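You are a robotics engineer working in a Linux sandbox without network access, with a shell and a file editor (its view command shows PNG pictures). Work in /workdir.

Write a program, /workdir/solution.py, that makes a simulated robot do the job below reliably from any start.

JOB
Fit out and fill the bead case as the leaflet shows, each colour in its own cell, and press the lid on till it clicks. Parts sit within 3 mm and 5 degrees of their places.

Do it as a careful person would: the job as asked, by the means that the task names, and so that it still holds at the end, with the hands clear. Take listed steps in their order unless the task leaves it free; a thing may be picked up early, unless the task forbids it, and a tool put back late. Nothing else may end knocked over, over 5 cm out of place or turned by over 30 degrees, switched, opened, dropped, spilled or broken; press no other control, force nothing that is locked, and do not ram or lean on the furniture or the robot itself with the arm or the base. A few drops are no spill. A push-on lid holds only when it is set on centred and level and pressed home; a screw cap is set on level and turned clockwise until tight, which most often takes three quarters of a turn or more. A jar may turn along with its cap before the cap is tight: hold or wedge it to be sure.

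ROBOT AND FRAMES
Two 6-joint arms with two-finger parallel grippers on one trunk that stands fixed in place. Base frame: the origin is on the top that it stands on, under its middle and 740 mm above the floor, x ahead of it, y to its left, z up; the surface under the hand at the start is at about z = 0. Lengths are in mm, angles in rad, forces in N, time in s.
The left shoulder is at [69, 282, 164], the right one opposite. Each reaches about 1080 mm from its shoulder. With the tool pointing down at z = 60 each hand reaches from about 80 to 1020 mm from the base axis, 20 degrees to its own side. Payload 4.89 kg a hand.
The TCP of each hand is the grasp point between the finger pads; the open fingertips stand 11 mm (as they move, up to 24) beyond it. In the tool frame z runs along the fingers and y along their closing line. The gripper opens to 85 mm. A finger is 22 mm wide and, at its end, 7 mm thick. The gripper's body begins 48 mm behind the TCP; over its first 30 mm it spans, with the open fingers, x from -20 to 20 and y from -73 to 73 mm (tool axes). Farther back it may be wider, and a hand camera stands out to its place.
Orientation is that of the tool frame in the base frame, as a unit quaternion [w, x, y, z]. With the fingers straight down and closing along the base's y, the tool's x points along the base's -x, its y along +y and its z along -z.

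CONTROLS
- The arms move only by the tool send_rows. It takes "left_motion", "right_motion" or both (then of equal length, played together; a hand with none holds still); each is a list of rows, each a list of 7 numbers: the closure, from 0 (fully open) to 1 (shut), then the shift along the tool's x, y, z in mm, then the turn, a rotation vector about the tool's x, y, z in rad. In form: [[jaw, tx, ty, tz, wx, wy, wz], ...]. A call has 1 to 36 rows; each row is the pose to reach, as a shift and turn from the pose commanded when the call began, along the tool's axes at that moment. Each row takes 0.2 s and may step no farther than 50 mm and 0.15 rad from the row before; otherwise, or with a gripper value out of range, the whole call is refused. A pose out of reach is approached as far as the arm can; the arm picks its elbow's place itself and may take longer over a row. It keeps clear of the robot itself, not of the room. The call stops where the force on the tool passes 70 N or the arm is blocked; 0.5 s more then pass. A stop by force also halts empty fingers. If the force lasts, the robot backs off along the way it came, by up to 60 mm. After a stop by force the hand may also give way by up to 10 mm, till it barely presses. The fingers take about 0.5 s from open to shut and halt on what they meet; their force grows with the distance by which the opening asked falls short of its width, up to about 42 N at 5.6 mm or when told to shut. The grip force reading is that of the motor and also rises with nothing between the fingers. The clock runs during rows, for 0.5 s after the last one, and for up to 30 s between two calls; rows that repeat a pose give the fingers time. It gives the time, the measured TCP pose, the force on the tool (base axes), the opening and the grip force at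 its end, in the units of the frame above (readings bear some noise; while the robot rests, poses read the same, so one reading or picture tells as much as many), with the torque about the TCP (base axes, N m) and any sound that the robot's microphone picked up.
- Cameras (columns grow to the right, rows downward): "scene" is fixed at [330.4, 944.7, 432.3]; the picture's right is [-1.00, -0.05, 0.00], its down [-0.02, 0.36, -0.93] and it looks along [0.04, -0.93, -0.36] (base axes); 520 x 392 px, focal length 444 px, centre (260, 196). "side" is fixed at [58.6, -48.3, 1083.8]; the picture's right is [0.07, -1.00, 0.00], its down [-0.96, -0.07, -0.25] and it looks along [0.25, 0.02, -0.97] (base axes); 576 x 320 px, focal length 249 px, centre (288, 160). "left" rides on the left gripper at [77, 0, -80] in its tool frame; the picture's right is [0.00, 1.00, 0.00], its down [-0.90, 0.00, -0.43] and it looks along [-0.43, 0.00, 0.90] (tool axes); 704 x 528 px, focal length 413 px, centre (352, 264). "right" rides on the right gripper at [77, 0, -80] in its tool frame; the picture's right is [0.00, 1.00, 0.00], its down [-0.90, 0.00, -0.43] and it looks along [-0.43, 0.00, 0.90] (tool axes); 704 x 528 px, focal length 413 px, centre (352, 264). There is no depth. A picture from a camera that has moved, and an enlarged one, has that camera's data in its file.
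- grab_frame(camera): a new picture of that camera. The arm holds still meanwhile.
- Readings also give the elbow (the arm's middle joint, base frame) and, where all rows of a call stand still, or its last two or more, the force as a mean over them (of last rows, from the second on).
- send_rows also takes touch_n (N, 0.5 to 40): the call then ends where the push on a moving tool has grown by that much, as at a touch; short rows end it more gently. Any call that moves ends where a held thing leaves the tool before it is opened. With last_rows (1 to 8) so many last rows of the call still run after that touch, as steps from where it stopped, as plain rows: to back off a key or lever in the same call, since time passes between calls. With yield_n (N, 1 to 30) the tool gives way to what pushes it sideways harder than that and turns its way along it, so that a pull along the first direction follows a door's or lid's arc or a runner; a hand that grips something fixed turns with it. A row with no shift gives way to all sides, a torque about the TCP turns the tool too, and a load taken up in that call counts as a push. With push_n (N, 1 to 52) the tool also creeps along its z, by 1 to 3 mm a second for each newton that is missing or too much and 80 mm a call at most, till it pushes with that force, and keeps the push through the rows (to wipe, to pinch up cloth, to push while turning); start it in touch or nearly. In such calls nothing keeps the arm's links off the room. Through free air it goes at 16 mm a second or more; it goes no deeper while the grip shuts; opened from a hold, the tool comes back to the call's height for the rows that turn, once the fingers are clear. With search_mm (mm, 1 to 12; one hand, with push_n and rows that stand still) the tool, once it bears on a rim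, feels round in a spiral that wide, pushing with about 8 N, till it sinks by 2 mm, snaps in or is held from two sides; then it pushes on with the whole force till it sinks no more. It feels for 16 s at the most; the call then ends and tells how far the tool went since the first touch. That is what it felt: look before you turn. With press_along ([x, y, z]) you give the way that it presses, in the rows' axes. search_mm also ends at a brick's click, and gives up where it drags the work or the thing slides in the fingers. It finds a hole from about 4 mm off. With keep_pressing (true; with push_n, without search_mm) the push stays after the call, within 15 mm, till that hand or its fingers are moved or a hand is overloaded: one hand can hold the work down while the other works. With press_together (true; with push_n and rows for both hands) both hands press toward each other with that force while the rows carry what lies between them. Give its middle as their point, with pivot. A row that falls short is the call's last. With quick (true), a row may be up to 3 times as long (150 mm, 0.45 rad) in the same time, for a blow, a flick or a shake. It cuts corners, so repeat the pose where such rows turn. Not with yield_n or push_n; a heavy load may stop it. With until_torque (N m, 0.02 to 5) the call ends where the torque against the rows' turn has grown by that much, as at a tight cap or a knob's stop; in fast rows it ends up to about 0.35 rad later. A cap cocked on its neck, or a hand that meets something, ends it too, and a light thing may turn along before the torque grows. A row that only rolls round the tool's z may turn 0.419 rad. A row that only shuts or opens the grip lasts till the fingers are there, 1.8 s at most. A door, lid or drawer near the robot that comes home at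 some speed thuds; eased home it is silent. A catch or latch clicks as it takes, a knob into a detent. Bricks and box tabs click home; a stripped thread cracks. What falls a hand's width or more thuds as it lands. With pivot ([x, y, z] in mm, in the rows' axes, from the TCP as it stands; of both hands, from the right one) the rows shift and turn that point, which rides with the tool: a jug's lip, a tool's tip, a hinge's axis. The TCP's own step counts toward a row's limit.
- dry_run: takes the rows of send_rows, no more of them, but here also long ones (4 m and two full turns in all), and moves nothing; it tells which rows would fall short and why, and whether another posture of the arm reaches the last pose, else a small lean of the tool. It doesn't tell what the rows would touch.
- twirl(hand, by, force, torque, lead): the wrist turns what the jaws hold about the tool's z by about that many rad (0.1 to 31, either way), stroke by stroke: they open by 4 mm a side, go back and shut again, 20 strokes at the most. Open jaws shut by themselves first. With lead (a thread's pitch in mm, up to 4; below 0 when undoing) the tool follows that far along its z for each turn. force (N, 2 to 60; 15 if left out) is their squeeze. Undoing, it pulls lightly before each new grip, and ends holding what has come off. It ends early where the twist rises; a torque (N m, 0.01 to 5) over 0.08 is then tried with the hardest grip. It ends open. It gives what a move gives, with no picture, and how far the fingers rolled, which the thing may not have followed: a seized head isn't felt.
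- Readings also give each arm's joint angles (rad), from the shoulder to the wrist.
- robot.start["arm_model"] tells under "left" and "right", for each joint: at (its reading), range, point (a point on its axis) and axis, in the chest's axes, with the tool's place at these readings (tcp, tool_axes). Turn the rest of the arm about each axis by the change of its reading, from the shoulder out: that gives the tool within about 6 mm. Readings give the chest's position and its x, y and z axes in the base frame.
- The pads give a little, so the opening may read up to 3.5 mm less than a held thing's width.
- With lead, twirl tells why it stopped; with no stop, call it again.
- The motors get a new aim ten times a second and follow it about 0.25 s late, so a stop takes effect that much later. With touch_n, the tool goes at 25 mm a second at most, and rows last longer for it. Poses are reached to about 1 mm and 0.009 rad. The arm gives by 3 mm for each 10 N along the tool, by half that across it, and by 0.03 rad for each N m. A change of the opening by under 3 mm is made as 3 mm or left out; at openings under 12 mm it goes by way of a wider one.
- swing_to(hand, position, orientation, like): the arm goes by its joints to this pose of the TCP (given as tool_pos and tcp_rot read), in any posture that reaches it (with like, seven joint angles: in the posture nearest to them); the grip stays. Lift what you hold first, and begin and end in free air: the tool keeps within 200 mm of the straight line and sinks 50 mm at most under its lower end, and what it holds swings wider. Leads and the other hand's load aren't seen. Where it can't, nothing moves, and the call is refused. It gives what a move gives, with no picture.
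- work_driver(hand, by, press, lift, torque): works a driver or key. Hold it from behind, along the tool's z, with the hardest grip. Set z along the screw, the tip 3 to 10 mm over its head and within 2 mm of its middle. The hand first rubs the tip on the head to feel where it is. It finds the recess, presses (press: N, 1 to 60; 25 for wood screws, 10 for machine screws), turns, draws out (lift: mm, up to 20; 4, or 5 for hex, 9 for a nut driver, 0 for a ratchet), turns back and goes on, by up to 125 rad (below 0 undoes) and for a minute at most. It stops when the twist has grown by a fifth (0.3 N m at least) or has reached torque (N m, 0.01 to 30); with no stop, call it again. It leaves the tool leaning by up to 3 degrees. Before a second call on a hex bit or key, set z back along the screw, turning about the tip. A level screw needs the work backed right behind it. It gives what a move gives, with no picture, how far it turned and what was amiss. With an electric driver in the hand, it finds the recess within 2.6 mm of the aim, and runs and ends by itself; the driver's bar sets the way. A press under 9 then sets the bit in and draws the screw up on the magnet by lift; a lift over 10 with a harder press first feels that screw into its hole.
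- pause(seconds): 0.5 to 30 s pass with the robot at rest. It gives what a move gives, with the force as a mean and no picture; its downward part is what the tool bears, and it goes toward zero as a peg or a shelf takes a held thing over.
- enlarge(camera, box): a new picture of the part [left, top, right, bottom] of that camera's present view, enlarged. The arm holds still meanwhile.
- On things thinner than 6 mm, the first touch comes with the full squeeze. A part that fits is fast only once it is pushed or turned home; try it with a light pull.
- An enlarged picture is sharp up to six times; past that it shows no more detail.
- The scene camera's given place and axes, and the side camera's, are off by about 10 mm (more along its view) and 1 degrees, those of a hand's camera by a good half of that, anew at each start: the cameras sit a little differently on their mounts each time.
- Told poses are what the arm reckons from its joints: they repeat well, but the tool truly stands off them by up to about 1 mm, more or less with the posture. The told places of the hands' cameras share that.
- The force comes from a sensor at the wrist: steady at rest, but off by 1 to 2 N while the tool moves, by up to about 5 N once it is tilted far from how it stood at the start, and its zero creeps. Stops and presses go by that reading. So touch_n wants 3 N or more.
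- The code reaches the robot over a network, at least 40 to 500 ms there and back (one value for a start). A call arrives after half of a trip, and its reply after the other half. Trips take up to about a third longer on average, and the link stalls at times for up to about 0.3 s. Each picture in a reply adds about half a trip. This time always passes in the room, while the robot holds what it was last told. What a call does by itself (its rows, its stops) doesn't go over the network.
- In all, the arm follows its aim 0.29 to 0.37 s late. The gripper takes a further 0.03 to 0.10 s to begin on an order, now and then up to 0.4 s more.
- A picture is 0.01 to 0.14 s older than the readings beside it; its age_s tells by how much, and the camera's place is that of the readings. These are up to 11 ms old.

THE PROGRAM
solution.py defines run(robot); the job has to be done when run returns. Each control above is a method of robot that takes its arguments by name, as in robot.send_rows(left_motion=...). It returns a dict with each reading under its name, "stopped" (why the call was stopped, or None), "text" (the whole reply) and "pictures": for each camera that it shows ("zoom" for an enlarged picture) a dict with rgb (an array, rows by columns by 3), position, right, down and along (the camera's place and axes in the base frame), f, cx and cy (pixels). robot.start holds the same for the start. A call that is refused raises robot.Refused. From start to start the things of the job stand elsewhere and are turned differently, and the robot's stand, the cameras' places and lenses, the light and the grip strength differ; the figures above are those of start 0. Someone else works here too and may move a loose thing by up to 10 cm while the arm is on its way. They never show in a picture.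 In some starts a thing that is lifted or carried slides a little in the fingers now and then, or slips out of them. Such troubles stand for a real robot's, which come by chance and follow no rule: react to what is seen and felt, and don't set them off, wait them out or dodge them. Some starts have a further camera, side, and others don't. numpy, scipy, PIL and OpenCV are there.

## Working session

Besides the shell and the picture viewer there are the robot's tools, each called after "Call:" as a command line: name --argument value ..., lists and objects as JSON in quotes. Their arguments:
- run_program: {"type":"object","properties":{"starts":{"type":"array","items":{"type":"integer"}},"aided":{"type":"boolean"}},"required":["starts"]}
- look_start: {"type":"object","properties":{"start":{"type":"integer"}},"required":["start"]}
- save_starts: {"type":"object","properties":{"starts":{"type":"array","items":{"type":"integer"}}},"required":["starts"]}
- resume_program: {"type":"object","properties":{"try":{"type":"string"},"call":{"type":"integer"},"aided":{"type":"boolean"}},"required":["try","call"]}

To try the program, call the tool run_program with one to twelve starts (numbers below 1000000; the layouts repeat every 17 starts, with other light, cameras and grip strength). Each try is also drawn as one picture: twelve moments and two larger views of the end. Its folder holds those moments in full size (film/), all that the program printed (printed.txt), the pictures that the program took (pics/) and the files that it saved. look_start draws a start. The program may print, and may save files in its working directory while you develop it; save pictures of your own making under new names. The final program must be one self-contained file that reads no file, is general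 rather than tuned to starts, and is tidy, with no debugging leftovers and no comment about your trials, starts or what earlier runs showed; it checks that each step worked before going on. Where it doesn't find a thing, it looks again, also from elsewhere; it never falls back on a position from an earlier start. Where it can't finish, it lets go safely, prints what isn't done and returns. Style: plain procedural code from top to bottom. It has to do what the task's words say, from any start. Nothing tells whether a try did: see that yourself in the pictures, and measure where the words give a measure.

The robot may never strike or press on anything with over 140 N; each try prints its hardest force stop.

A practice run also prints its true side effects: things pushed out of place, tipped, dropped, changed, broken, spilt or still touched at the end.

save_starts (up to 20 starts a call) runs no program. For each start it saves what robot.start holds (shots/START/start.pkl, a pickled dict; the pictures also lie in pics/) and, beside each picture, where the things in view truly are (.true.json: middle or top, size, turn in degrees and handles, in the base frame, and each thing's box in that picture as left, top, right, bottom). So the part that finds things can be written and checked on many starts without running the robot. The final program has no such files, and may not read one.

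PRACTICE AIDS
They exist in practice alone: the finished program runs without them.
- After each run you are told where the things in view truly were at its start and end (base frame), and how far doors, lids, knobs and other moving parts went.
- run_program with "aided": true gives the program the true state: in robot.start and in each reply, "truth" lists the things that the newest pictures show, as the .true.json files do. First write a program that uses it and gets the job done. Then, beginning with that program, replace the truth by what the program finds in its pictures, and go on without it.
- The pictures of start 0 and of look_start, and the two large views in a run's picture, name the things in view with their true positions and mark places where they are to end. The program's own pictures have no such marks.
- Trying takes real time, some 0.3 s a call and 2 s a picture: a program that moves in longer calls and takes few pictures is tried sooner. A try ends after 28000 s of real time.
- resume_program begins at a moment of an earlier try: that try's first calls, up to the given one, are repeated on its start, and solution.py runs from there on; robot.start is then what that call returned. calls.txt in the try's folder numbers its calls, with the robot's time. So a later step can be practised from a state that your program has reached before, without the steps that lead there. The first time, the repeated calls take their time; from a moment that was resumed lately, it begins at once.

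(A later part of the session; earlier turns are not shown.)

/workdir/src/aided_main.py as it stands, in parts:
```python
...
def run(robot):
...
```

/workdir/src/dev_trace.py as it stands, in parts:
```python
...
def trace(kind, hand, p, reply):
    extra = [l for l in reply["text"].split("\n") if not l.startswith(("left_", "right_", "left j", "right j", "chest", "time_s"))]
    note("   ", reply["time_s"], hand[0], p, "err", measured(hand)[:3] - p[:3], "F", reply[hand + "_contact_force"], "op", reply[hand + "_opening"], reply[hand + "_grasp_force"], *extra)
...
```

Call:
run_program --starts '[0,2,3,4,6,7,8,9,10,11,12,13]' --aided true

```text
start 0: the program ran to its end; ended at 535 s after 512 calls; force stops 0; side effects: none; picture: runs/012_start0/film.png
truly, at the start (base frame, mm): bead case middle [312.0, 92.0, 26.0], turned -90.0 degrees; long divider middle [466.0, 330.0, 19.0], turned -84.0 degrees; long divider middle [433.0, 327.0, 19.0], turned -84.0 degrees; short divider middle [334.0, 315.0, 19.0], turned -84.0 degrees; short divider middle [367.0, 319.0, 19.0], turned -84.0 degrees; short divider middle [400.0, 323.0, 19.0], turned -84.0 degrees; bead pot middle [243.0, -83.0, 21.0], turned -36.0 degrees; bead pot middle [438.0, 51.0, 21.0], turned -8.0 degrees; bead pot middle [113.0, 104.0, 21.0], turned -166.0 degrees; bead pot middle [125.0, -151.0, 21.0], turned 176.0 degrees; bead pot middle [208.0, 402.0, 21.0], turned 128.0 degrees; bead pot middle [163.0, -10.0, 21.0], turned -161.0 degrees; bead pot middle [464.0, -30.0, 21.0], turned 177.0 degrees; bead pot middle [160.0, 319.0, 21.0], turned -61.0 degrees; clip box middle [164.0, 248.0, 20.0], turned -15.0 degrees; case lid middle [393.0, -203.0, 19.0], turned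 -77.0 degrees
truly, at the end (base frame, mm): bead case middle [308.0, 91.0, 26.0], turned -90.0 degrees; long divider middle [462.0, 320.0, 14.0], turned -78.0 degrees; long divider middle [275.0, 91.0, 19.0], turned -90.0 degrees; short divider middle [322.0, 46.0, 19.0], turned 0.0 degrees; short divider middle [322.0, 91.0, 19.0], turned 0.0 degrees; short divider middle [322.0, 135.0, 19.0], turned 0.0 degrees; bead pot middle [354.0, 158.0, 25.0], turned 41.0 degrees; bead pot middle [351.0, 114.0, 25.0], turned -67.0 degrees; bead pot middle [351.0, 69.0, 25.0], turned 135.0 degrees; bead pot middle [351.0, 24.0, 25.0], turned -123.0 degrees; bead pot middle [299.0, 160.0, 25.0], turned 59.0 degrees; bead pot middle [300.0, 114.0, 25.0], turned 139.0 degrees; bead pot middle [300.0, 69.0, 25.0], turned 118.0 degrees; bead pot middle [300.0, 23.0, 25.0], turned -121.0 degrees; clip box middle [257.0, 91.0, 24.0], turned -90.0 degrees; case lid middle [309.0, 91.0, 63.0], turned -90.0 degrees
LOST long divider [464.0, 320.0, 14.0] 90

start 2: the program ran to its end; ended at 670 s after 533 calls; force stops 0; side effects: none; picture: runs/012_start2/film.png
truly, at the start (base frame, mm): bead case middle [302.0, 44.0, 26.0], turned -86.0 degrees; long divider middle [405.0, 282.0, 19.0], turned -93.0 degrees; long divider middle [372.0, 284.0, 19.0], turned -93.0 degrees; short divider middle [273.0, 288.0, 19.0], turned -93.0 degrees; short divider middle [306.0, 287.0, 19.0], turned -93.0 degrees; short divider middle [339.0, 285.0, 19.0], turned -93.0 degrees; bead pot middle [66.0, -209.0, 21.0], turned 81.0 degrees; bead pot middle [418.0, -19.0, 21.0], turned 86.0 degrees; bead pot middle [150.0, 315.0, 21.0], turned -163.0 degrees; bead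 pot middle [82.0, -270.0, 21.0], turned -3.0 degrees; bead pot middle [182.0, 102.0, 21.0], turned 113.0 degrees; bead pot middle [52.0, 164.0, 21.0], turned 68.0 degrees; bead pot middle [100.0, -36.0, 21.0], turned 113.0 degrees; bead pot middle [118.0, 100.0, 21.0], turned 153.0 degrees; clip box middle [174.0, 195.0, 20.0], turned -176.0 degrees; case lid middle [337.0, -186.0, 19.0], turned -98.0 degrees
truly, at the end (base frame, mm): bead case middle [300.0, 45.0, 26.0], turned -86.0 degrees; long divider middle [317.0, 46.0, 19.0], turned -86.0 degrees; long divider middle [266.0, 42.0, 19.0], turned -86.0 degrees; short divider middle [317.0, 0.0, 19.0], turned 4.0 degrees; short divider middle [313.0, 45.0, 19.0], turned 4.0 degrees; short divider middle [310.0, 90.0, 19.0], turned 4.0 degrees; bead pot middle [337.0, 116.0, 25.0], turned 129.0 degrees; bead pot middle [340.0, 71.0, 25.0], turned 150.0 degrees; bead pot middle [344.0, 25.0, 25.0], turned 128.0 degrees; bead pot middle [347.0, -20.0, 25.0], turned 60.0 degrees; bead pot middle [286.0, 111.0, 25.0], turned 58.0 degrees; bead pot middle [289.0, 66.0, 25.0], turned 12.0 degrees; bead pot middle [292.0, 21.0, 25.0], turned 86.0 degrees; bead pot middle [296.0, -24.0, 25.0], turned 97.0 degrees; clip box middle [245.0, 41.0, 24.0], turned 94.0 degrees; case lid middle [300.0, 45.0, 63.0], turned -86.0 degrees

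start 3: the program ran to its end; ended at 673 s after 532 calls; force stops 0; side effects: none; picture: runs/012_start3/film.png
truly, at the start (base frame, mm): bead case middle [347.0, -24.0, 26.0], turned 83.0 degrees; long divider middle [439.0, 236.0, 19.0], turned -114.0 degrees; long divider middle [409.0, 250.0, 19.0], turned -114.0 degrees; short divider middle [319.0, 290.0, 19.0], turned -114.0 degrees; short divider middle [349.0, 277.0, 19.0], turned -114.0 degrees; short divider middle [379.0, 263.0, 19.0], turned -114.0 degrees; bead pot middle [470.0, -123.0, 21.0], turned 92.0 degrees; bead pot middle [131.0, 47.0, 21.0], turned 26.0 degrees; bead pot middle [147.0, 303.0, 21.0], turned 97.0 degrees; bead pot middle [473.0, -11.0, 21.0], turned 91.0 degrees; bead pot middle [136.0, 135.0, 21.0], turned -152.0 degrees; bead pot middle [216.0, -308.0, 21.0], turned 152.0 degrees; bead pot middle [204.0, 28.0, 21.0], turned 81.0 degrees; bead pot middle [208.0, 279.0, 21.0], turned 2.0 degrees; clip box middle [150.0, -95.0, 20.0], turned 75.0 degrees; case lid middle [388.0, -324.0, 19.0], turned -90.0 degrees
truly, at the end (base frame, mm): bead case middle [348.0, -24.0, 26.0], turned 83.0 degrees; long divider middle [330.0, -22.0, 19.0], turned -97.0 degrees; long divider middle [381.0, -29.0, 19.0], turned -97.0 degrees; short divider middle [339.0, 22.0, 19.0], turned 173.0 degrees; short divider middle [334.0, -23.0, 19.0], turned 173.0 degrees; short divider middle [329.0, -68.0, 19.0], turned 173.0 degrees; bead pot middle [297.0, -87.0, 25.0], turned 142.0 degrees; bead pot middle [303.0, -43.0, 25.0], turned 76.0 degrees; bead pot middle [308.0, 3.0, 25.0], turned 48.0 degrees; bead pot middle [314.0, 48.0, 25.0], turned 28.0 degrees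; bead pot middle [347.0, -93.0, 25.0], turned 141.0 degrees; bead pot middle [354.0, -48.0, 25.0], turned -157.0 degrees; bead pot middle [360.0, -4.0, 25.0], turned 135.0 degrees; bead pot middle [365.0, 41.0, 25.0], turned -67.0 degrees; clip box middle [402.0, -32.0, 24.0], turned 83.0 degrees; case lid middle [347.0, -24.0, 63.0], turned -97.0 degrees

start 4: the program ran to its end; ended at 559 s after 518 calls; force stops 0; side effects: none; picture: runs/012_start4/film.png
truly, at the start (base frame, mm): bead case middle [333.0, 83.0, 26.0], turned -90.0 degrees; long divider middle [464.0, 296.0, 19.0], turned -93.0 degrees; long divider middle [431.0, 297.0, 19.0], turned -93.0 degrees; short divider middle [332.0, 302.0, 19.0], turned -93.0 degrees; short divider middle [365.0, 301.0, 19.0], turned -93.0 degrees; short divider middle [398.0, 299.0, 19.0], turned -93.0 degrees; bead pot middle [137.0, -170.0, 21.0], turned 153.0 degrees; bead pot middle [175.0, -6.0, 21.0], turned 62.0 degrees; bead pot middle [213.0, 344.0, 21.0], turned 119.0 degrees; bead pot middle [104.0, -83.0, 21.0], turned -30.0 degrees; bead pot middle [200.0, 193.0, 21.0], turned 140.0 degrees; bead pot middle [227.0, -146.0, 21.0], turned -106.0 degrees; bead pot middle [454.0, 128.0, 21.0], turned 114.0 degrees; bead pot middle [490.0, 443.0, 21.0], turned 132.0 degrees; clip box middle [109.0, 119.0, 20.0], turned 90.0 degrees; case lid middle [408.0, -131.0, 19.0], turned -91.0 degrees
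truly, at the end (base frame, mm): bead case middle [332.0, 85.0, 26.0], turned -90.0 degrees; long divider middle [349.0, 84.0, 19.0], turned -90.0 degrees; long divider middle [298.0, 84.0, 19.0], turned -90.0 degrees; short divider middle [346.0, 39.0, 19.0], turned 0.0 degrees; short divider middle [345.0, 84.0, 19.0], turned 0.0 degrees; short divider middle [345.0, 129.0, 19.0], turned 0.0 degrees; bead pot middle [375.0, 153.0, 25.0], turned -146.0 degrees; bead pot middle [375.0, 107.0, 25.0], turned 124.0 degrees; bead pot middle [375.0, 61.0, 25.0], turned 34.0 degrees; bead pot middle [375.0, 16.0, 25.0], turned 34.0 degrees; bead pot middle [323.0, 154.0, 25.0], turned 80.0 degrees; bead pot middle [324.0, 106.0, 25.0], turned -46.0 degrees; bead pot middle [324.0, 62.0, 25.0], turned 54.0 degrees; bead pot middle [323.0, 17.0, 25.0], turned 72.0 degrees; clip box middle [277.0, 84.0, 24.0], turned 90.0 degrees; case lid middle [332.0, 85.0, 63.0], turned -90.0 degrees

start 6: the program ran to its end; ended at 580 s after 532 calls; force stops 0; side effects: none; picture: runs/012_start6/film.png
truly, at the start (base frame, mm): bead case middle [346.0, 95.0, 26.0], turned -89.0 degrees; long divider middle [440.0, 296.0, 19.0], turned -106.0 degrees; long divider middle [409.0, 305.0, 19.0], turned -106.0 degrees; short divider middle [313.0, 332.0, 19.0], turned -106.0 degrees; short divider middle [345.0, 323.0, 19.0], turned -106.0 degrees; short divider middle [377.0, 314.0, 19.0], turned -106.0 degrees; bead pot middle [145.0, -143.0, 21.0], turned 123.0 degrees; bead pot middle [482.0, 98.0, 21.0], turned -153.0 degrees; bead pot middle [276.0, -108.0, 21.0], turned 179.0 degrees; bead pot middle [156.0, -250.0, 21.0], turned -87.0 degrees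; bead pot middle [190.0, 314.0, 21.0], turned 156.0 degrees; bead pot middle [471.0, 170.0, 21.0], turned 36.0 degrees; bead pot middle [390.0, -74.0, 21.0], turned 27.0 degrees; bead pot middle [252.0, 435.0, 21.0], turned -114.0 degrees; clip box middle [159.0, 65.0, 20.0], turned -44.0 degrees; case lid middle [395.0, -252.0, 19.0], turned -85.0 degrees
truly, at the end (base frame, mm): bead case middle [344.0, 95.0, 26.0], turned -89.0 degrees; long divider middle [361.0, 95.0, 19.0], turned -89.0 degrees; long divider middle [310.0, 94.0, 19.0], turned -89.0 degrees; short divider middle [358.0, 50.0, 19.0], turned 1.0 degrees; short divider middle [358.0, 95.0, 19.0], turned 1.0 degrees; short divider middle [357.0, 140.0, 19.0], turned 1.0 degrees; bead pot middle [385.0, 165.0, 25.0], turned -174.0 degrees; bead pot middle [387.0, 119.0, 25.0], turned 147.0 degrees; bead pot middle [386.0, 74.0, 25.0], turned -123.0 degrees; bead pot middle [388.0, 28.0, 25.0], turned -33.0 degrees; bead pot middle [334.0, 163.0, 25.0], turned 91.0 degrees; bead pot middle [335.0, 117.0, 25.0], turned -23.0 degrees; bead pot middle [335.0, 72.0, 25.0], turned 89.0 degrees; bead pot middle [336.0, 26.0, 25.0], turned 157.0 degrees; clip box middle [289.0, 94.0, 24.0], turned -89.0 degrees; case lid middle [344.0, 95.0, 63.0], turned -89.0 degrees

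start 7: the program ran to its end; ended at 550 s after 579 calls; force stops 0; side effects: none; picture: runs/012_start7/film.png
truly, at the start (base frame, mm): bead case middle [305.0, 49.0, 26.0], turned 81.0 degrees; long divider middle [451.0, 271.0, 19.0], turned -85.0 degrees; long divider middle [419.0, 269.0, 19.0], turned -85.0 degrees; short divider middle [320.0, 260.0, 19.0], turned -85.0 degrees; short divider middle [353.0, 263.0, 19.0], turned -85.0 degrees; short divider middle [386.0, 266.0, 19.0], turned -85.0 degrees; bead pot middle [102.0, 30.0, 21.0], turned 85.0 degrees; bead pot middle [169.0, 80.0, 21.0], turned -164.0 degrees; bead pot middle [437.0, 99.0, 21.0], turned -120.0 degrees; bead pot middle [128.0, -166.0, 21.0], turned -134.0 degrees; bead pot middle [223.0, 305.0, 21.0], turned -1.0 degrees; bead pot middle [397.0, -99.0, 21.0], turned 168.0 degrees; bead pot middle [20.0, 176.0, 21.0], turned 1.0 degrees; bead pot middle [166.0, 243.0, 21.0], turned -33.0 degrees; clip box middle [253.0, -93.0, 20.0], turned -2.0 degrees; case lid middle [369.0, -244.0, 19.0], turned 95.0 degrees
truly, at the end (base frame, mm): bead case middle [305.0, 48.0, 26.0], turned 81.0 degrees; long divider middle [472.0, 272.0, 2.0], turned -87.0 degrees; long divider middle [288.0, 51.0, 19.0], turned -99.0 degrees; short divider middle [299.0, 95.0, 19.0], turned 171.0 degrees; short divider middle [292.0, 50.0, 19.0], turned 171.0 degrees; short divider middle [284.0, 6.0, 19.0], turned 171.0 degrees; bead pot middle [252.0, -13.0, 25.0], turned 3.0 degrees; bead pot middle [258.0, 32.0, 25.0], turned 128.0 degrees; bead pot middle [265.0, 77.0, 25.0], turned 171.0 degrees; bead pot middle [273.0, 124.0, 25.0], turned -89.0 degrees; bead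 pot middle [302.0, -20.0, 25.0], turned -69.0 degrees; bead pot middle [309.0, 24.0, 25.0], turned -141.0 degrees; bead pot middle [316.0, 68.0, 25.0], turned -69.0 degrees; bead pot middle [324.0, 113.0, 25.0], turned -98.0 degrees; clip box middle [359.0, 40.0, 24.0], turned 81.0 degrees; case lid middle [304.0, 48.0, 63.0], turned 81.0 degrees
LOST long divider [419.0, 269.0, 19.0] 0
NOT PICKED long divider

start 8: the program ran to its end; ended at 556 s after 562 calls; force stops 0; side effects: none; picture: runs/012_start8/film.png
truly, at the start (base frame, mm): bead case middle [340.0, 25.0, 26.0], turned 83.0 degrees; long divider middle [483.0, 314.0, 19.0], turned -96.0 degrees; long divider middle [451.0, 317.0, 19.0], turned -96.0 degrees; short divider middle [352.0, 327.0, 19.0], turned -96.0 degrees; short divider middle [385.0, 324.0, 19.0], turned -96.0 degrees; short divider middle [418.0, 321.0, 19.0], turned -96.0 degrees; bead pot middle [113.0, -145.0, 21.0], turned -50.0 degrees; bead pot middle [141.0, 97.0, 21.0], turned -90.0 degrees; bead pot middle [102.0, 9.0, 21.0], turned -41.0 degrees; bead pot middle [116.0, -66.0, 21.0], turned -10.0 degrees; bead pot middle [285.0, 316.0, 21.0], turned -171.0 degrees; bead pot middle [470.0, 71.0, 21.0], turned -153.0 degrees; bead pot middle [407.0, 184.0, 21.0], turned 153.0 degrees; bead pot middle [351.0, 451.0, 21.0], turned -73.0 degrees; clip box middle [175.0, 302.0, 20.0], turned -97.0 degrees; case lid middle [379.0, -239.0, 19.0], turned -102.0 degrees
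truly, at the end (base frame, mm): bead case middle [415.0, 226.0, 26.0], turned 147.0 degrees; long divider middle [406.0, 211.0, 19.0], turned -33.0 degrees; long divider middle [435.0, 257.0, 42.0], turned -31.0 degrees; short divider middle [370.0, 240.0, 33.0], turned -123.0 degrees; short divider middle [409.0, 217.0, 38.0], turned -123.0 degrees; short divider middle [447.0, 195.0, 43.0], turned -123.0 degrees; bead pot middle [445.0, 145.0, 25.0], turned 65.0 degrees; bead pot middle [409.0, 172.0, 25.0], turned -91.0 degrees; bead pot middle [371.0, 199.0, 25.0], turned -45.0 degrees; bead pot middle [335.0, 224.0, 25.0], turned 108.0 degrees; bead pot middle [476.0, 187.0, 25.0], turned 179.0 degrees; bead pot middle [438.0, 214.0, 25.0], turned -159.0 degrees; bead pot middle [401.0, 240.0, 25.0], turned 152.0 degrees; bead pot middle [364.0, 266.0, 25.0], turned -75.0 degrees; clip box middle [442.0, 275.0, 24.0], turned -33.0 degrees; case lid middle [407.0, 188.0, 72.0], turned -40.0 degrees
LOST case lid [383.0, -219.0, 19.0] 0

start 9: the program ran to its end; ended at 576 s after 507 calls; force stops 0; side effects: none; picture: runs/012_start9/film.png
truly, at the start (base frame, mm): bead case middle [343.0, -38.0, 26.0], turned -86.0 degrees; long divider middle [481.0, 142.0, 19.0], turned -91.0 degrees; long divider middle [448.0, 143.0, 19.0], turned -91.0 degrees; short divider middle [349.0, 144.0, 19.0], turned -91.0 degrees; short divider middle [382.0, 144.0, 19.0], turned -91.0 degrees; short divider middle [415.0, 143.0, 19.0], turned -91.0 degrees; bead pot middle [160.0, -265.0, 21.0], turned -158.0 degrees; bead pot middle [435.0, -186.0, 21.0], turned -132.0 degrees; bead pot middle [468.0, -81.0, 21.0], turned -161.0 degrees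; bead pot middle [315.0, -192.0, 21.0], turned -170.0 degrees; bead pot middle [185.0, 222.0, 21.0], turned 66.0 degrees; bead pot middle [137.0, 15.0, 21.0], turned 8.0 degrees; bead pot middle [310.0, 243.0, 21.0], turned -48.0 degrees; bead pot middle [114.0, 278.0, 21.0], turned -91.0 degrees; clip box middle [235.0, -73.0, 20.0], turned 92.0 degrees; case lid middle [361.0, -344.0, 19.0], turned 79.0 degrees
truly, at the end (base frame, mm): bead case middle [341.0, -38.0, 26.0], turned -86.0 degrees; long divider middle [358.0, -37.0, 19.0], turned -86.0 degrees; long divider middle [307.0, -40.0, 19.0], turned -86.0 degrees; short divider middle [358.0, -82.0, 19.0], turned 4.0 degrees; short divider middle [355.0, -37.0, 19.0], turned 4.0 degrees; short divider middle [351.0, 7.0, 19.0], turned 4.0 degrees; bead pot middle [379.0, 33.0, 25.0], turned -120.0 degrees; bead pot middle [385.0, -12.0, 25.0], turned -70.0 degrees; bead pot middle [386.0, -57.0, 25.0], turned -97.0 degrees; bead pot middle [389.0, -102.0, 25.0], turned -105.0 degrees; bead pot middle [328.0, 30.0, 25.0], turned 25.0 degrees; bead pot middle [331.0, -15.0, 25.0], turned -48.0 degrees; bead pot middle [334.0, -61.0, 25.0], turned -103.0 degrees; bead pot middle [338.0, -105.0, 25.0], turned -146.0 degrees; clip box middle [287.0, -40.0, 24.0], turned 94.0 degrees; case lid middle [342.0, -38.0, 63.0], turned 94.0 degrees

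start 10: the program ran to its end; ended at 596 s after 539 calls; force stops 0; side effects: none; picture: runs/012_start10/film.png
truly, at the start (base frame, mm): bead case middle [330.0, 27.0, 26.0], turned -178.0 degrees; long divider middle [479.0, 225.0, 19.0], turned -90.0 degrees; long divider middle [446.0, 225.0, 19.0], turned -90.0 degrees; short divider middle [347.0, 225.0, 19.0], turned -90.0 degrees; short divider middle [380.0, 225.0, 19.0], turned -90.0 degrees; short divider middle [413.0, 225.0, 19.0], turned -90.0 degrees; bead pot middle [341.0, -219.0, 21.0], turned -173.0 degrees; bead pot middle [344.0, -124.0, 21.0], turned -49.0 degrees; bead pot middle [171.0, 107.0, 21.0], turned -7.0 degrees; bead pot middle [279.0, -119.0, 21.0], turned -175.0 degrees; bead pot middle [284.0, 330.0, 21.0], turned -108.0 degrees; bead pot middle [214.0, -161.0, 21.0], turned 179.0 degrees; bead pot middle [412.0, 136.0, 21.0], turned 92.0 degrees; bead pot middle [172.0, 228.0, 21.0], turned 140.0 degrees; clip box middle [104.0, -101.0, 20.0], turned 100.0 degrees; case lid middle [487.0, -291.0, 19.0], turned 67.0 degrees
truly, at the end (base frame, mm): bead case middle [331.0, 28.0, 26.0], turned -179.0 degrees; long divider middle [331.0, 10.0, 19.0], turned 1.0 degrees; long divider middle [330.0, 61.0, 19.0], turned 1.0 degrees; short divider middle [286.0, 13.0, 19.0], turned -89.0 degrees; short divider middle [331.0, 14.0, 19.0], turned -89.0 degrees; short divider middle [376.0, 15.0, 19.0], turned -89.0 degrees; bead pot middle [401.0, -13.0, 25.0], turned 158.0 degrees; bead pot middle [354.0, -15.0, 25.0], turned -77.0 degrees; bead pot middle [310.0, -16.0, 25.0], turned 26.0 degrees; bead pot middle [264.0, -17.0, 25.0], turned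 155.0 degrees; bead pot middle [398.0, 38.0, 25.0], turned -77.0 degrees; bead pot middle [353.0, 36.0, 25.0], turned 148.0 degrees; bead pot middle [309.0, 36.0, 25.0], turned 123.0 degrees; bead pot middle [264.0, 34.0, 25.0], turned -179.0 degrees; clip box middle [330.0, 82.0, 24.0], turned -179.0 degrees; case lid middle [331.0, 27.0, 63.0], turned 1.0 degrees
LOST short divider [380.0, 226.0, 19.0] 0

start 11: the program ran to its end; ended at 529 s after 493 calls; force stops 0; side effects: none; picture: runs/012_start11/film.png
truly, at the start (base frame, mm): bead case middle [313.0, -1.0, 26.0], turned -86.0 degrees; long divider middle [456.0, 204.0, 19.0], turned -87.0 degrees; long divider middle [423.0, 202.0, 19.0], turned -87.0 degrees; short divider middle [324.0, 198.0, 19.0], turned -87.0 degrees; short divider middle [357.0, 200.0, 19.0], turned -87.0 degrees; short divider middle [390.0, 201.0, 19.0], turned -87.0 degrees; bead pot middle [182.0, 40.0, 21.0], turned 126.0 degrees; bead pot middle [448.0, -68.0, 21.0], turned 40.0 degrees; bead pot middle [173.0, 150.0, 21.0], turned 114.0 degrees; bead pot middle [232.0, -301.0, 21.0], turned 77.0 degrees; bead pot middle [136.0, -32.0, 21.0], turned -117.0 degrees; bead pot middle [404.0, -178.0, 21.0], turned -100.0 degrees; bead pot middle [470.0, 368.0, 21.0], turned -145.0 degrees; bead pot middle [299.0, 306.0, 21.0], turned -161.0 degrees; clip box middle [152.0, -158.0, 20.0], turned 162.0 degrees; case lid middle [468.0, -361.0, 19.0], turned 172.0 degrees
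truly, at the end (base frame, mm): bead case middle [311.0, 0.0, 26.0], turned -86.0 degrees; long divider middle [328.0, 1.0, 19.0], turned -86.0 degrees; long divider middle [277.0, -3.0, 19.0], turned -86.0 degrees; short divider middle [327.0, -44.0, 19.0], turned 4.0 degrees; short divider middle [324.0, 0.0, 19.0], turned 4.0 degrees; short divider middle [321.0, 45.0, 19.0], turned 4.0 degrees; bead pot middle [348.0, 71.0, 25.0], turned 70.0 degrees; bead pot middle [352.0, 25.0, 25.0], turned 105.0 degrees; bead pot middle [354.0, -20.0, 25.0], turned 61.0 degrees; bead pot middle [358.0, -65.0, 25.0], turned 150.0 degrees; bead pot middle [298.0, 67.0, 25.0], turned -53.0 degrees; bead pot middle [300.0, 22.0, 25.0], turned -35.0 degrees; bead pot middle [304.0, -25.0, 25.0], turned 158.0 degrees; bead pot middle [307.0, -69.0, 25.0], turned 143.0 degrees; clip box middle [256.0, -4.0, 24.0], turned -86.0 degrees; case lid middle [311.0, 0.0, 63.0], turned -86.0 degrees

start 12: the program ran to its end; ended at 579 s after 524 calls; force stops 0; side effects: none; picture: runs/012_start12/film.png
truly, at the start (base frame, mm): bead case middle [332.0, 0.0, 26.0], turned -90.0 degrees; long divider middle [440.0, 230.0, 19.0], turned -112.0 degrees; long divider middle [409.0, 242.0, 19.0], turned -112.0 degrees; short divider middle [317.0, 279.0, 19.0], turned -112.0 degrees; short divider middle [348.0, 266.0, 19.0], turned -112.0 degrees; short divider middle [379.0, 254.0, 19.0], turned -112.0 degrees; bead pot middle [315.0, -222.0, 21.0], turned 11.0 degrees; bead pot middle [235.0, -140.0, 21.0], turned 131.0 degrees; bead pot middle [118.0, 203.0, 21.0], turned 93.0 degrees; bead pot middle [121.0, -262.0, 21.0], turned 121.0 degrees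; bead pot middle [227.0, 258.0, 21.0], turned -75.0 degrees; bead pot middle [129.0, -199.0, 21.0], turned 86.0 degrees; bead pot middle [477.0, -73.0, 21.0], turned -93.0 degrees; bead pot middle [305.0, 140.0, 21.0], turned 36.0 degrees; clip box middle [158.0, -19.0, 20.0], turned 90.0 degrees; case lid middle [439.0, -216.0, 19.0], turned -91.0 degrees
truly, at the end (base frame, mm): bead case middle [330.0, -1.0, 26.0], turned -90.0 degrees; long divider middle [347.0, -1.0, 19.0], turned -90.0 degrees; long divider middle [296.0, -2.0, 19.0], turned -90.0 degrees; short divider middle [343.0, -47.0, 19.0], turned 0.0 degrees; short divider middle [343.0, -1.0, 19.0], turned 0.0 degrees; short divider middle [343.0, 43.0, 19.0], turned 0.0 degrees; bead pot middle [372.0, 67.0, 25.0], turned 72.0 degrees; bead pot middle [373.0, 20.0, 25.0], turned -169.0 degrees; bead pot middle [373.0, -24.0, 25.0], turned 34.0 degrees; bead pot middle [372.0, -70.0, 25.0], turned 180.0 degrees; bead pot middle [321.0, 66.0, 25.0], turned -135.0 degrees; bead pot middle [320.0, 22.0, 25.0], turned 162.0 degrees; bead pot middle [321.0, -23.0, 25.0], turned -34.0 degrees; bead pot middle [322.0, -70.0, 25.0], turned -23.0 degrees; clip box middle [275.0, -1.0, 24.0], turned 90.0 degrees; case lid middle [330.0, -1.0, 63.0], turned -90.0 degrees

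start 13: the program ran to its end; ended at 624 s after 539 calls; force stops 0; side effects: none; picture: runs/012_start13/film.png
truly, at the start (base frame, mm): bead case middle [362.0, -39.0, 26.0], turned -92.0 degrees; long divider middle [481.0, 238.0, 19.0], turned -91.0 degrees; long divider middle [448.0, 238.0, 19.0], turned -91.0 degrees; short divider middle [349.0, 239.0, 19.0], turned -91.0 degrees; short divider middle [382.0, 239.0, 19.0], turned -91.0 degrees; short divider middle [415.0, 239.0, 19.0], turned -91.0 degrees; bead pot middle [226.0, -79.0, 21.0], turned 43.0 degrees; bead pot middle [402.0, -181.0, 21.0], turned -59.0 degrees; bead pot middle [352.0, 107.0, 21.0], turned 49.0 degrees; bead pot middle [191.0, -247.0, 21.0], turned -8.0 degrees; bead pot middle [194.0, 254.0, 21.0], turned 115.0 degrees; bead pot middle [75.0, -113.0, 21.0], turned 43.0 degrees; bead pot middle [272.0, -232.0, 21.0], turned 134.0 degrees; bead pot middle [229.0, 314.0, 21.0], turned -7.0 degrees; clip box middle [180.0, 79.0, 20.0], turned 94.0 degrees; case lid middle [433.0, -333.0, 19.0], turned -89.0 degrees
truly, at the end (base frame, mm): bead case middle [360.0, -39.0, 26.0], turned -92.0 degrees; long divider middle [378.0, -40.0, 19.0], turned -92.0 degrees; long divider middle [327.0, -38.0, 19.0], turned -92.0 degrees; short divider middle [373.0, -85.0, 19.0], turned -2.0 degrees; short divider middle [375.0, -40.0, 19.0], turned -2.0 degrees; short divider middle [376.0, 5.0, 19.0], turned -2.0 degrees; bead pot middle [405.0, 28.0, 25.0], turned 98.0 degrees; bead pot middle [403.0, -17.0, 25.0], turned -1.0 degrees; bead pot middle [403.0, -63.0, 25.0], turned -13.0 degrees; bead pot middle [400.0, -109.0, 25.0], turned 54.0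 degrees; bead pot middle [354.0, 29.0, 25.0], turned 58.0 degrees; bead pot middle [353.0, -16.0, 25.0], turned 100.0 degrees; bead pot middle [351.0, -62.0, 25.0], turned -168.0 degrees; bead pot middle [349.0, -107.0, 25.0], turned -61.0 degrees; clip box middle [306.0, -37.0, 24.0], turned 88.0 degrees; case lid middle [361.0, -39.0, 63.0], turned -92.0 degrees
```

```bash
cd /workdir; cat > dev/events.py <<'E'
import sys,re,glob
for d in sys.argv[1:]:
    print('##',d)
    prev=None
    for n,l in enumerate(open(d+'/trace.txt')):
        if l.startswith('=='): cur=l.split()[1]; prev=None
        if l.startswith('HELD'):
            m=re.match(r'HELD (\w+) ([a-z ]+) \[(.*?)\] yaw (\S+) tilt (\d+)',l)
            v=[float(x) for x in m.group(3).split(',')]; t=int(m.group(5))
            if m.group(1)=='gripped': prev=(v,t)
            elif prev and (max(abs(a-b) for a,b in zip(v,prev[0]))>1.6 or abs(t-prev[1])>1):
                print('  ',n,m.group(1),m.group(2),v,'tilt',t); prev=(v,t)
        elif re.match('MOVED|CASE|MISSED|NO |TRAVEL|LIES',l): print('  ',n,l.strip()[:150])
        elif 'left the tool' in l: print('  ',n,'LEFT',l.strip()[:100])
        elif l.startswith('PLACED'):
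            m=re.search(r'err \[(.*?)\]',l); v=[float(x) for x in m.group(1).split(',')]
            if max(map(abs,v))>1.9: print('  ',n,l.strip()[:130])
        elif 'heard' in l: print('  ',n,re.search(r'F \[.*?\]',l).group(0),l[l.index('heard'):].strip()[:30])
E
python3 dev/events.py runs/011_start1 runs/012_start{0,2,3,4,6,7,9,10,11,12,13}
```

```text
## runs/011_start1
   129 over short divider [-0.1, 0.9, -0.1] tilt 1
   523 over clip box [1.4, -0.5, -5.9] tilt 0
   533 PLACED clip box (0, -54.5, 24, 0) err [-0.5, 2.3, 0.0] before [-0.6, 1.3, 15.0] tilt 0 yaw 0.0
   570 F [-4.0, -1.1, 19.7] heard: snap
## runs/012_start0
   66 LEFT 94.7 l [466.0, 330.0, 104.9, -84.0, 0.0, 0.0] err [-0.8, 0.0, 0.3] F [0.4, -0.1, -0.2] op 0.0 30.8 s
   68 lifted long divider [10.0, -1.8, -67.3] tilt 90
   74 LIES long divider {'name': 'long divider', 'centre': [464.0, 320.0, 14.0], 'size': [179.0, 3.0, 30.0], 'yaw': -78.0, 'tilt': 90, 'foot_top_z': [12.0, 
   224 PLACED bead pot (-68, 43, 25, 0) err [1.0, 4.0, 0.0] before [-1.0, 0.0, 16.0] tilt 0 yaw -49.0
   304 over bead pot [0.7, 1.1, -1.6] tilt 1
   501 PLACED clip box (0, -54.5, 24, 0) err [-0.0, 3.5, 0.0] before [-0.0, 2.5, 23.0] tilt 0 yaw 0.0
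   541 F [-4.8, -2.2, 20.2] heard: snap
## runs/012_start2
   565 F [0.2, -3.6, 20.7] heard: snap
## runs/012_start3
   564 F [-6.5, -1.8, 20.6] heard: snap
## runs/012_start4
   324 MOVED LATE bead pot [104.0, -83.0, 21.0, -30.0, 0.0, 0.0] [159.0, -51.0, 21.0, -27.0, 0.0, 0.0]
   548 F [-3.3, -5.3, 20.0] heard: snap
## runs/012_start6
   241 MOVED LATE bead pot [482.0, 98.0, 21.0, -153.0, 0.0, 0.0] [469.0, 39.0, 21.0, -154.0, 0.0, 0.0]
   289 over bead pot [0.3, 0.3, -2.6] tilt 1
   562 F [-0.3, -3.8, 20.3] heard: snap
## runs/012_start7
   67 LEFT 91.3 l [451.0, 271.0, 104.9, -85.0, 0.0, 0.0] err [0.1, 0.4, -0.1] F [0.1, -0.1, -0.6] op 0.0 19.0 s
   69 lifted long divider [-0.4, -32.2, -61.9] tilt 0
   75 LIES long divider {'name': 'long divider', 'centre': [419.0, 269.0, 19.0], 'size': [179.0, 3.0, 30.0], 'yaw': -85.0, 'tilt': 0, 'foot_top_z': [4.0, 34
   107 MOVED long divider [419.0, 269.0, 19.0, -85.0, 0.0, 0.0] [480.0, 272.0, 10.0, -93.0, 0.0, 0.0]
   119 MISSED None
   133 MISSED stopped in row 1 (left hand): the force on the tool changed by as much as was asked; the commanded pose now lies on the row's line, as far alon
   146 MISSED stopped in row 1 (left hand): the force on the tool changed by as much as was asked; the commanded pose now lies on the row's line, as far alon
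   170 MOVED short divider [386.0, 266.0, 19.0, -85.0, 0.0, 0.0] [371.0, 267.0, 19.0, -87.0, 0.0, 0.0]
   203 MOVED short divider [353.0, 263.0, 19.0, -85.0, 0.0, 0.0] [338.0, 265.0, 19.0, -86.0, 0.0, 0.0]
   236 MOVED short divider [320.0, 260.0, 19.0, -85.0, 0.0, 0.0] [305.0, 262.0, 19.0, -87.0, 0.0, 0.0]
   611 F [-0.8, -2.1, 20.2] heard: snap
## runs/012_start9
   274 PLACED bead pot (-22.5, 43, 25, 0) err [0.6, 2.6, 0.0] before [0.5, 0.6, 16.0] tilt 0 yaw 16.0
   541 F [-2.9, -3.7, 21.8] heard: snap
## runs/012_start10
   152 LEFT 184.0 l [380.0, 246.5, 104.9, -90.0, 0.0, 0.0] err [-0.1, -0.3, -0.3] F [-0.3, -0.1, -0.1] op 0.0 33
   154 lifted short divider [-1.3, -0.0, -61.7] tilt 0
   160 LIES short divider {'name': 'short divider', 'centre': [380.0, 226.0, 19.0], 'size': [108.0, 3.0, 30.0], 'yaw': -90.0, 'tilt': 0, 'foot_top_z': [4.0, 
   176 over short divider [0.2, 0.6, -3.1] tilt 5
   388 over bead pot [-0.1, -0.1, -2.3] tilt 0
   411 MISSED stopped in row 1 (left hand): the force on the tool changed by as much as was asked; the commanded pose now lies on the row's line, as far alon
   425 MISSED stopped in row 1 (left hand): the force on the tool changed by as much as was asked; the commanded pose now lies on the row's line, as far alon
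   556 over case lid [-0.9, -0.5, -4.3] tilt 0
   572 F [-4.6, -4.7, 23.7] heard: snap
## runs/012_start11
   398 MOVED LATE bead pot [470.0, 368.0, 21.0, -145.0, 0.0, 0.0] [389.0, 357.0, 21.0, -146.0, 0.0, 0.0]
   527 F [-1.0, -3.8, 17.8] heard: snap
## runs/012_start12
   554 F [-2.0, -2.3, 20.7] heard: snap
## runs/012_start13
   569 F [-2.2, -3.5, 23.1] heard: snap
```

```bash
cd /workdir && python3 dev/events.py runs/012_start8 | head -24
```

```text
## runs/012_start8
   111 PLACED long divider (0, -34, 19, 0) err [-0.2, -0.4, 28.0] before [-0.2, -0.4, 28.0] tilt 4 yaw 1.0
   157 PLACED short divider (-45, 13.1, 19, 90) err [0.9, -1.1, 28.0] before [0.9, -1.1, 30.0] tilt 4 yaw 0.0
   190 over short divider [-0.3, -0.4, -2.6] tilt 4
   202 PLACED short divider (0, 13.1, 19, 90) err [0.1, -0.9, 22.0] before [-0.1, 0.1, 23.0] tilt 5 yaw 1.0
   244 PLACED short divider (45, 13.1, 19, 90) err [0.5, 0.2, 16.0] before [0.6, -0.8, 33.0] tilt 5 yaw 0.0
   307 lifted bead pot [0.5, -0.1, -2.3] tilt 0
   413 PLACED bead pot (-68, -8.5, 25, 0) err [0.2, 2.0, 0.0] before [0.2, 2.0, 23.0] tilt 0 yaw 35.0
   442 PLACED bead pot (-22.5, -8.5, 25, 0) err [1.1, 2.5, 0.0] before [1.0, 3.5, 19.0] tilt 0 yaw 56.0
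   469 PLACED bead pot (22.5, -8.5, 25, 0) err [-0.4, 2.9, 0.0] before [-0.5, 3.9, 14.0] tilt 0 yaw 6.0
   499 PLACED bead pot (68, -8.5, 25, 0) err [-0.8, 3.2, 0.0] before [-1.1, 5.2, 8.0] tilt 0 yaw -40.0
   517 CASE MOVED [354.0, 20.0, 0.0, 79.0, 0.0, 0.0] [376.0, 10.0, 0.0, 87.0, 0.0, 0.0]
   524 set clip box [0.6, 1.4, 0.4] tilt 5
   531 PLACED clip box (0, -54.5, 24, 0) err [0.8, 24.7, 54.0] before [1.0, 20.6, 55.0] tilt 9 yaw -7.0
   551 LEFT 498.0 r [420.0, 0.0, 108.0, 102.0, 0.0, 0.0] err [-23.2, -138.3, 2.3] F [0.3, 0.7, -0.2] op 0.0 17.5
   552 TRAVEL stopped in row 4 (right hand): the held thing left the tool; the commanded pose is now the measured one
   554 over case lid [-80.3, 11.1, -65.0] tilt 0
   560 LIES case lid {'name': 'case lid', 'centre': [383.0, -219.0, 19.0], 'size': [193.0, 149.0, 38.0], 'yaw': -100.0, 'tilt': 0, 'foot_top_z': [0.0, 38.0]}
   578 CASE MOVED [420.0, 0.0, 0.0, 102.0, 0.0, 0.0] [393.0, 150.0, 0.0, 132.0, 0.0, 0.0]
   586 set case lid [-0.5, -0.9, -0.6] tilt 4
   611 PLACED case lid (0, 0, 63, 0) err [-14.0, 36.2, 9.0] before [-14.0, 36.2, 9.0] tilt 9 yaw -7.0
```

```bash
cd /workdir && sed -n '96,111p' runs/012_start8/trace.txt | cut -c1-150; echo; sed -n '400,411p' runs/012_start10/trace.txt | cut -c1-150; echo;  sed -n '62,67p' runs/012_start0/trace.txt | cut -c1-250; sed -n '66,67p' runs/012_start7/trace.txt | cut -c1-250;  sed -n '151,152p' runs/012_start10/trace.txt | cut -c1-250; sed -n '547,551p' runs/012_start8/trace.txt | cut -c1-250
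```

```text
  pic 34 lifted long divider left
HELD lifted long divider [0.2, 0.5, -0.2] yaw 0.16 tilt 0 [450.0, 317.0, 81.0] op 2.8
    128.6 l [375.7, 20.9, 102.9, -97.0, 0.0, 0.0] err [0.5, -0.4, -0.7] F [0.0, -0.6, 0.4] op 2.8 28.6
  pic 35 over long divider left
HELD over long divider [0.4, 1.0, -0.3] yaw 0.06 tilt 1 [377.0, 20.0, 78.0] op 2.8
    130.0 l [375.7, 20.9, 98.9, -97.0, 0.0, 0.0] err [0.8, 0.0, 0.4] F [-0.6, 0.1, 0.7] op 2.8 28.4
    131.2 l [375.7, 20.9, 98.9, -97.0, 0.0, 0.0] err [-0.3, 0.0, -0.7] F [-0.5, -0.5, 0.8] op 2.8 27.7
    132.4 l [375.7, 20.9, 98.9, -97.0, 0.0, 0.0] err [-0.5, 0.0, 0.0] F [-0.2, -0.5, 0.3] op 2.8 27.7
  pic 36 set long divider left
HELD set long divider [0.8, 1.0, 0.0] yaw 0.06 tilt 1 [376.0, 20.0, 75.0] op 2.8
    135.2 l [375.7, 20.9, 40.9, -97.0, 0.0, 0.0] err [0.9, -0.6, 30.6] F [-0.3, -0.5, 1.5] op 2.8 28.4 stopped in row 10 (left hand): the force on the
INSERT long divider left 28.6
  pic 37 down long divider left
    137.0 l [375.7, 20.9, 71.4, -97.0, 0.0, 0.0] err [-0.5, -0.7, 0.3] F [-0.3, -0.2, 1.0] op 13.9 0.1
    138.2 l [375.7, 20.9, 122.9, -97.0, 0.0, 0.0] err [0.1, -0.2, 0.6] F [-0.8, -0.1, 0.8] op 13.9 0.0
  pic 38 placed long divider left

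== pot [412.0, 136.0, 21.0, 92.0, 0.0, 0.0] (22.5, -8.5)
    418.6 r [353.2, 38.3, 200.0, 2.0, 0.0, 0.0] err [-0.4, -0.1, -0.3] F [0.0, 0.0, -0.1] op 38.0 0.0
    422.5 r [400.0, -480.0, 340.0, 0.0, 0.0, 0.0] err [0.8, 1.2, 0.5] F [0.0, 0.6, 0.1] op 38.0 0.0
    425.9 l [412.0, 136.0, 131.2, -30.0, 0.0, 0.0] err [0.1, -0.6, 0.3] F [0.0, 0.0, 0.4] op 52.1 0.1
grasp left 3.3 [412.0, 136.0, 56.2, -30.0, -0.0, 0.0] 200.05
  pic 117 hover bead pot left
    427.7 l [412.0, 136.0, 84.2, -30.0, 0.0, 0.0] err [0.2, -0.7, 0.1] F [-0.3, -0.3, 0.7] op 52.1 0.0
  pic 118 near bead pot left
    429.7 l [412.0, 136.0, 56.2, -30.0, 0.0, 0.0] err [0.1, -1.1, 14.9] F [-0.2, -0.2, -0.1] op 52.1 0.0 stopped in row 1 (left hand): the force on th
    431.5 l [412.0, 136.0, 70.9, -30.0, 0.0, 0.0] err [0.1, -1.1, 0.4] F [-0.2, -0.6, 0.1] op 0.0 30.3
  pic 119 gripped bead pot left
HELD gripped bead pot [-0.6, 0.9, -15.1] yaw -0.2 tilt 0 [412.0, 136.0, 21.0] op 0.0

    90.6 l [466.0, 330.0, 42.9, -84.0, 0.0, 0.0] err [-0.5, -0.1, 0.1] F [0.5, -0.2, 0.6] op 24.4 0.1
    92.1 l [466.0, 330.0, 42.9, -84.0, 0.0, 0.0] err [-0.5, -0.2, 0.2] F [0.6, -0.1, 0.6] op 2.6 37.0
  pic 25 gripped long divider left
HELD gripped long divider [-0.1, 0.6, -0.2] yaw 0.09 tilt 0 [466.0, 330.0, 19.0] op 2.6
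    93.4 l [466.0, 330.0, 54.9, -84.0, 0.0, 0.0] err [-0.5, -0.1, 0.0] F [0.4, -0.2, -0.4] op 2.6 36.8
    94.7 l [466.0, 330.0, 104.9, -84.0, 0.0, 0.0] err [-0.8, 0.0, 0.3] F [0.4, -0.1, -0.2] op 0.0 30.8 stopped in row 3 (left hand): the held thing left the tool; the commanded pose is now the measured one
HELD gripped long divider [0.5, 0.6, -0.5] yaw 0.06 tilt 0 [452.0, 271.0, 19.0] op 2.9
    90.0 l [451.0, 271.0, 54.9, -85.0, 0.0, 0.0] err [0.6, 0.5, -0.1] F [-0.1, -0.3, -0.4] op 2.9 19.7
HELD gripped short divider [-0.3, -0.3, 0.4] yaw -0.32 tilt 0 [380.0, 225.0, 19.0] op 2.9
    182.8 l [380.0, 246.5, 54.9, -90.0, 0.0, 0.0] err [0.2, -0.2, -0.5] F [-0.1, 0.0, -0.2] op 2.9 35.4
HELD gripped case lid [0.2, 0.1, -0.3] yaw 0.02 tilt 0 [379.0, -239.0, 19.0] op 13.9
    494.9 r [379.0, -239.0, 58.0, 78.0, 0.0, 0.0] err [0.3, -0.3, 0.6] F [0.1, 0.7, -1.9] op 13.9 32.9
    496.3 r [379.0, -239.0, 110.0, 78.0, 0.0, 0.0] err [-0.2, -0.4, 0.2] F [0.4, 1.1, -1.1] op 13.9 32.9
  pic 140 lifted case lid right
HELD lifted case lid [0.3, -0.2, -0.2] yaw 0.09 tilt 0 [379.0, -239.0, 83.0] op 13.9
```

```bash
cd /workdir && sed -n '487,501p' runs/012_start0/trace.txt | cut -c1-150; python3 - <<'E'
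import pickle,cv2,numpy as np
def get(run,tag,k=0):
    L=pickle.load(open(f'runs/{run}/log.pkl','rb')); l=[l for l in L if l['tag'].startswith(tag)][k]
    im=cv2.imdecode(l['png'],1); cv2.putText(im,f"{run[4:]} {l['tag']}",(5,20),0,0.7,(0,255,255),2); return im
ims=[get('012_start0','lost',1),get('012_start7','lost',0),get('012_start7','hover long',2),get('012_start0','over clip'),get('012_start3','hover clip'),get('012_start3','filled'),get('012_start3','hover case lid'),get('012_start3','set case lid'),get('012_start3','closed')]
im=np.vstack([np.hstack(ims[i:i+3]) for i in range(0,9,3)]); cv2.imwrite('tmp/a.png',cv2.resize(im,None,fx=.75,fy=.75,interpolation=cv2.INTER_AREA))
import glob
ims=[]
for d in sorted(glob.glob('runs/01[12]_start*')):
    im=get(d[5:],'leaflet'); ims.append(cv2.resize(im[::-1,::-1],(400,300),interpolation=cv2.INTER_AREA))
while len(ims)%4: ims.append(ims[0]*0)
cv2.imwrite('tmp/b.png',np.vstack([np.hstack(ims[i:i+4]) for i in range(0,len(ims),4)]))
E
```

```text
HELD lifted clip box [0.6, 0.2, -0.1] yaw -0.06 tilt 0 [164.0, 248.0, 84.0] op 20.1
    472.8 l [257.5, 80.0, 114.8, -90.0, 30.0, 0.0] err [0.0, -0.3, -0.4] F [-0.6, 0.7, 0.5] op 20.1 42.1
  pic 139 over clip box left
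HELD over clip box [-0.1, -0.4, -0.7] yaw -0.1 tilt 0 [257.0, 92.0, 83.0] op 20.1
    474.0 l [257.5, 80.0, 110.8, -90.0, 30.0, 0.0] err [0.1, -0.3, -0.8] F [-0.4, 0.2, 0.6] op 20.1 42.4
    475.2 l [257.5, 80.0, 110.8, -90.0, 30.0, 0.0] err [-0.1, 0.9, 0.3] F [-0.4, 0.6, 0.9] op 20.1 41.8
    476.3 l [257.5, 80.0, 110.8, -90.0, 30.0, 0.0] err [-0.1, -0.2, 0.1] F [-0.7, 0.5, 0.6] op 20.1 41.5
  pic 140 set clip box left
HELD set clip box [0.1, -0.3, -0.2] yaw -0.12 tilt 0 [257.0, 92.0, 80.0] op 20.1
    479.0 l [257.5, 80.0, 77.3, -90.0, 30.0, 0.0] err [0.2, -0.1, 0.6] F [-0.3, 0.5, 3.1] op 20.1 41.6
DOWN clip box 23.12
  pic 141 down clip box left
    480.4 l [257.5, 80.0, 77.3, -90.0, 30.0, 0.0] err [0.2, -0.2, 0.8] F [-0.4, 0.1, 1.9] op 24.8 0.0
    481.6 l [257.5, 80.0, 134.8, -90.0, 30.0, 0.0] err [-0.1, -0.2, -0.1] F [-0.6, 0.5, 0.7] op 24.8 0.0
  pic 142 placed clip box left
```

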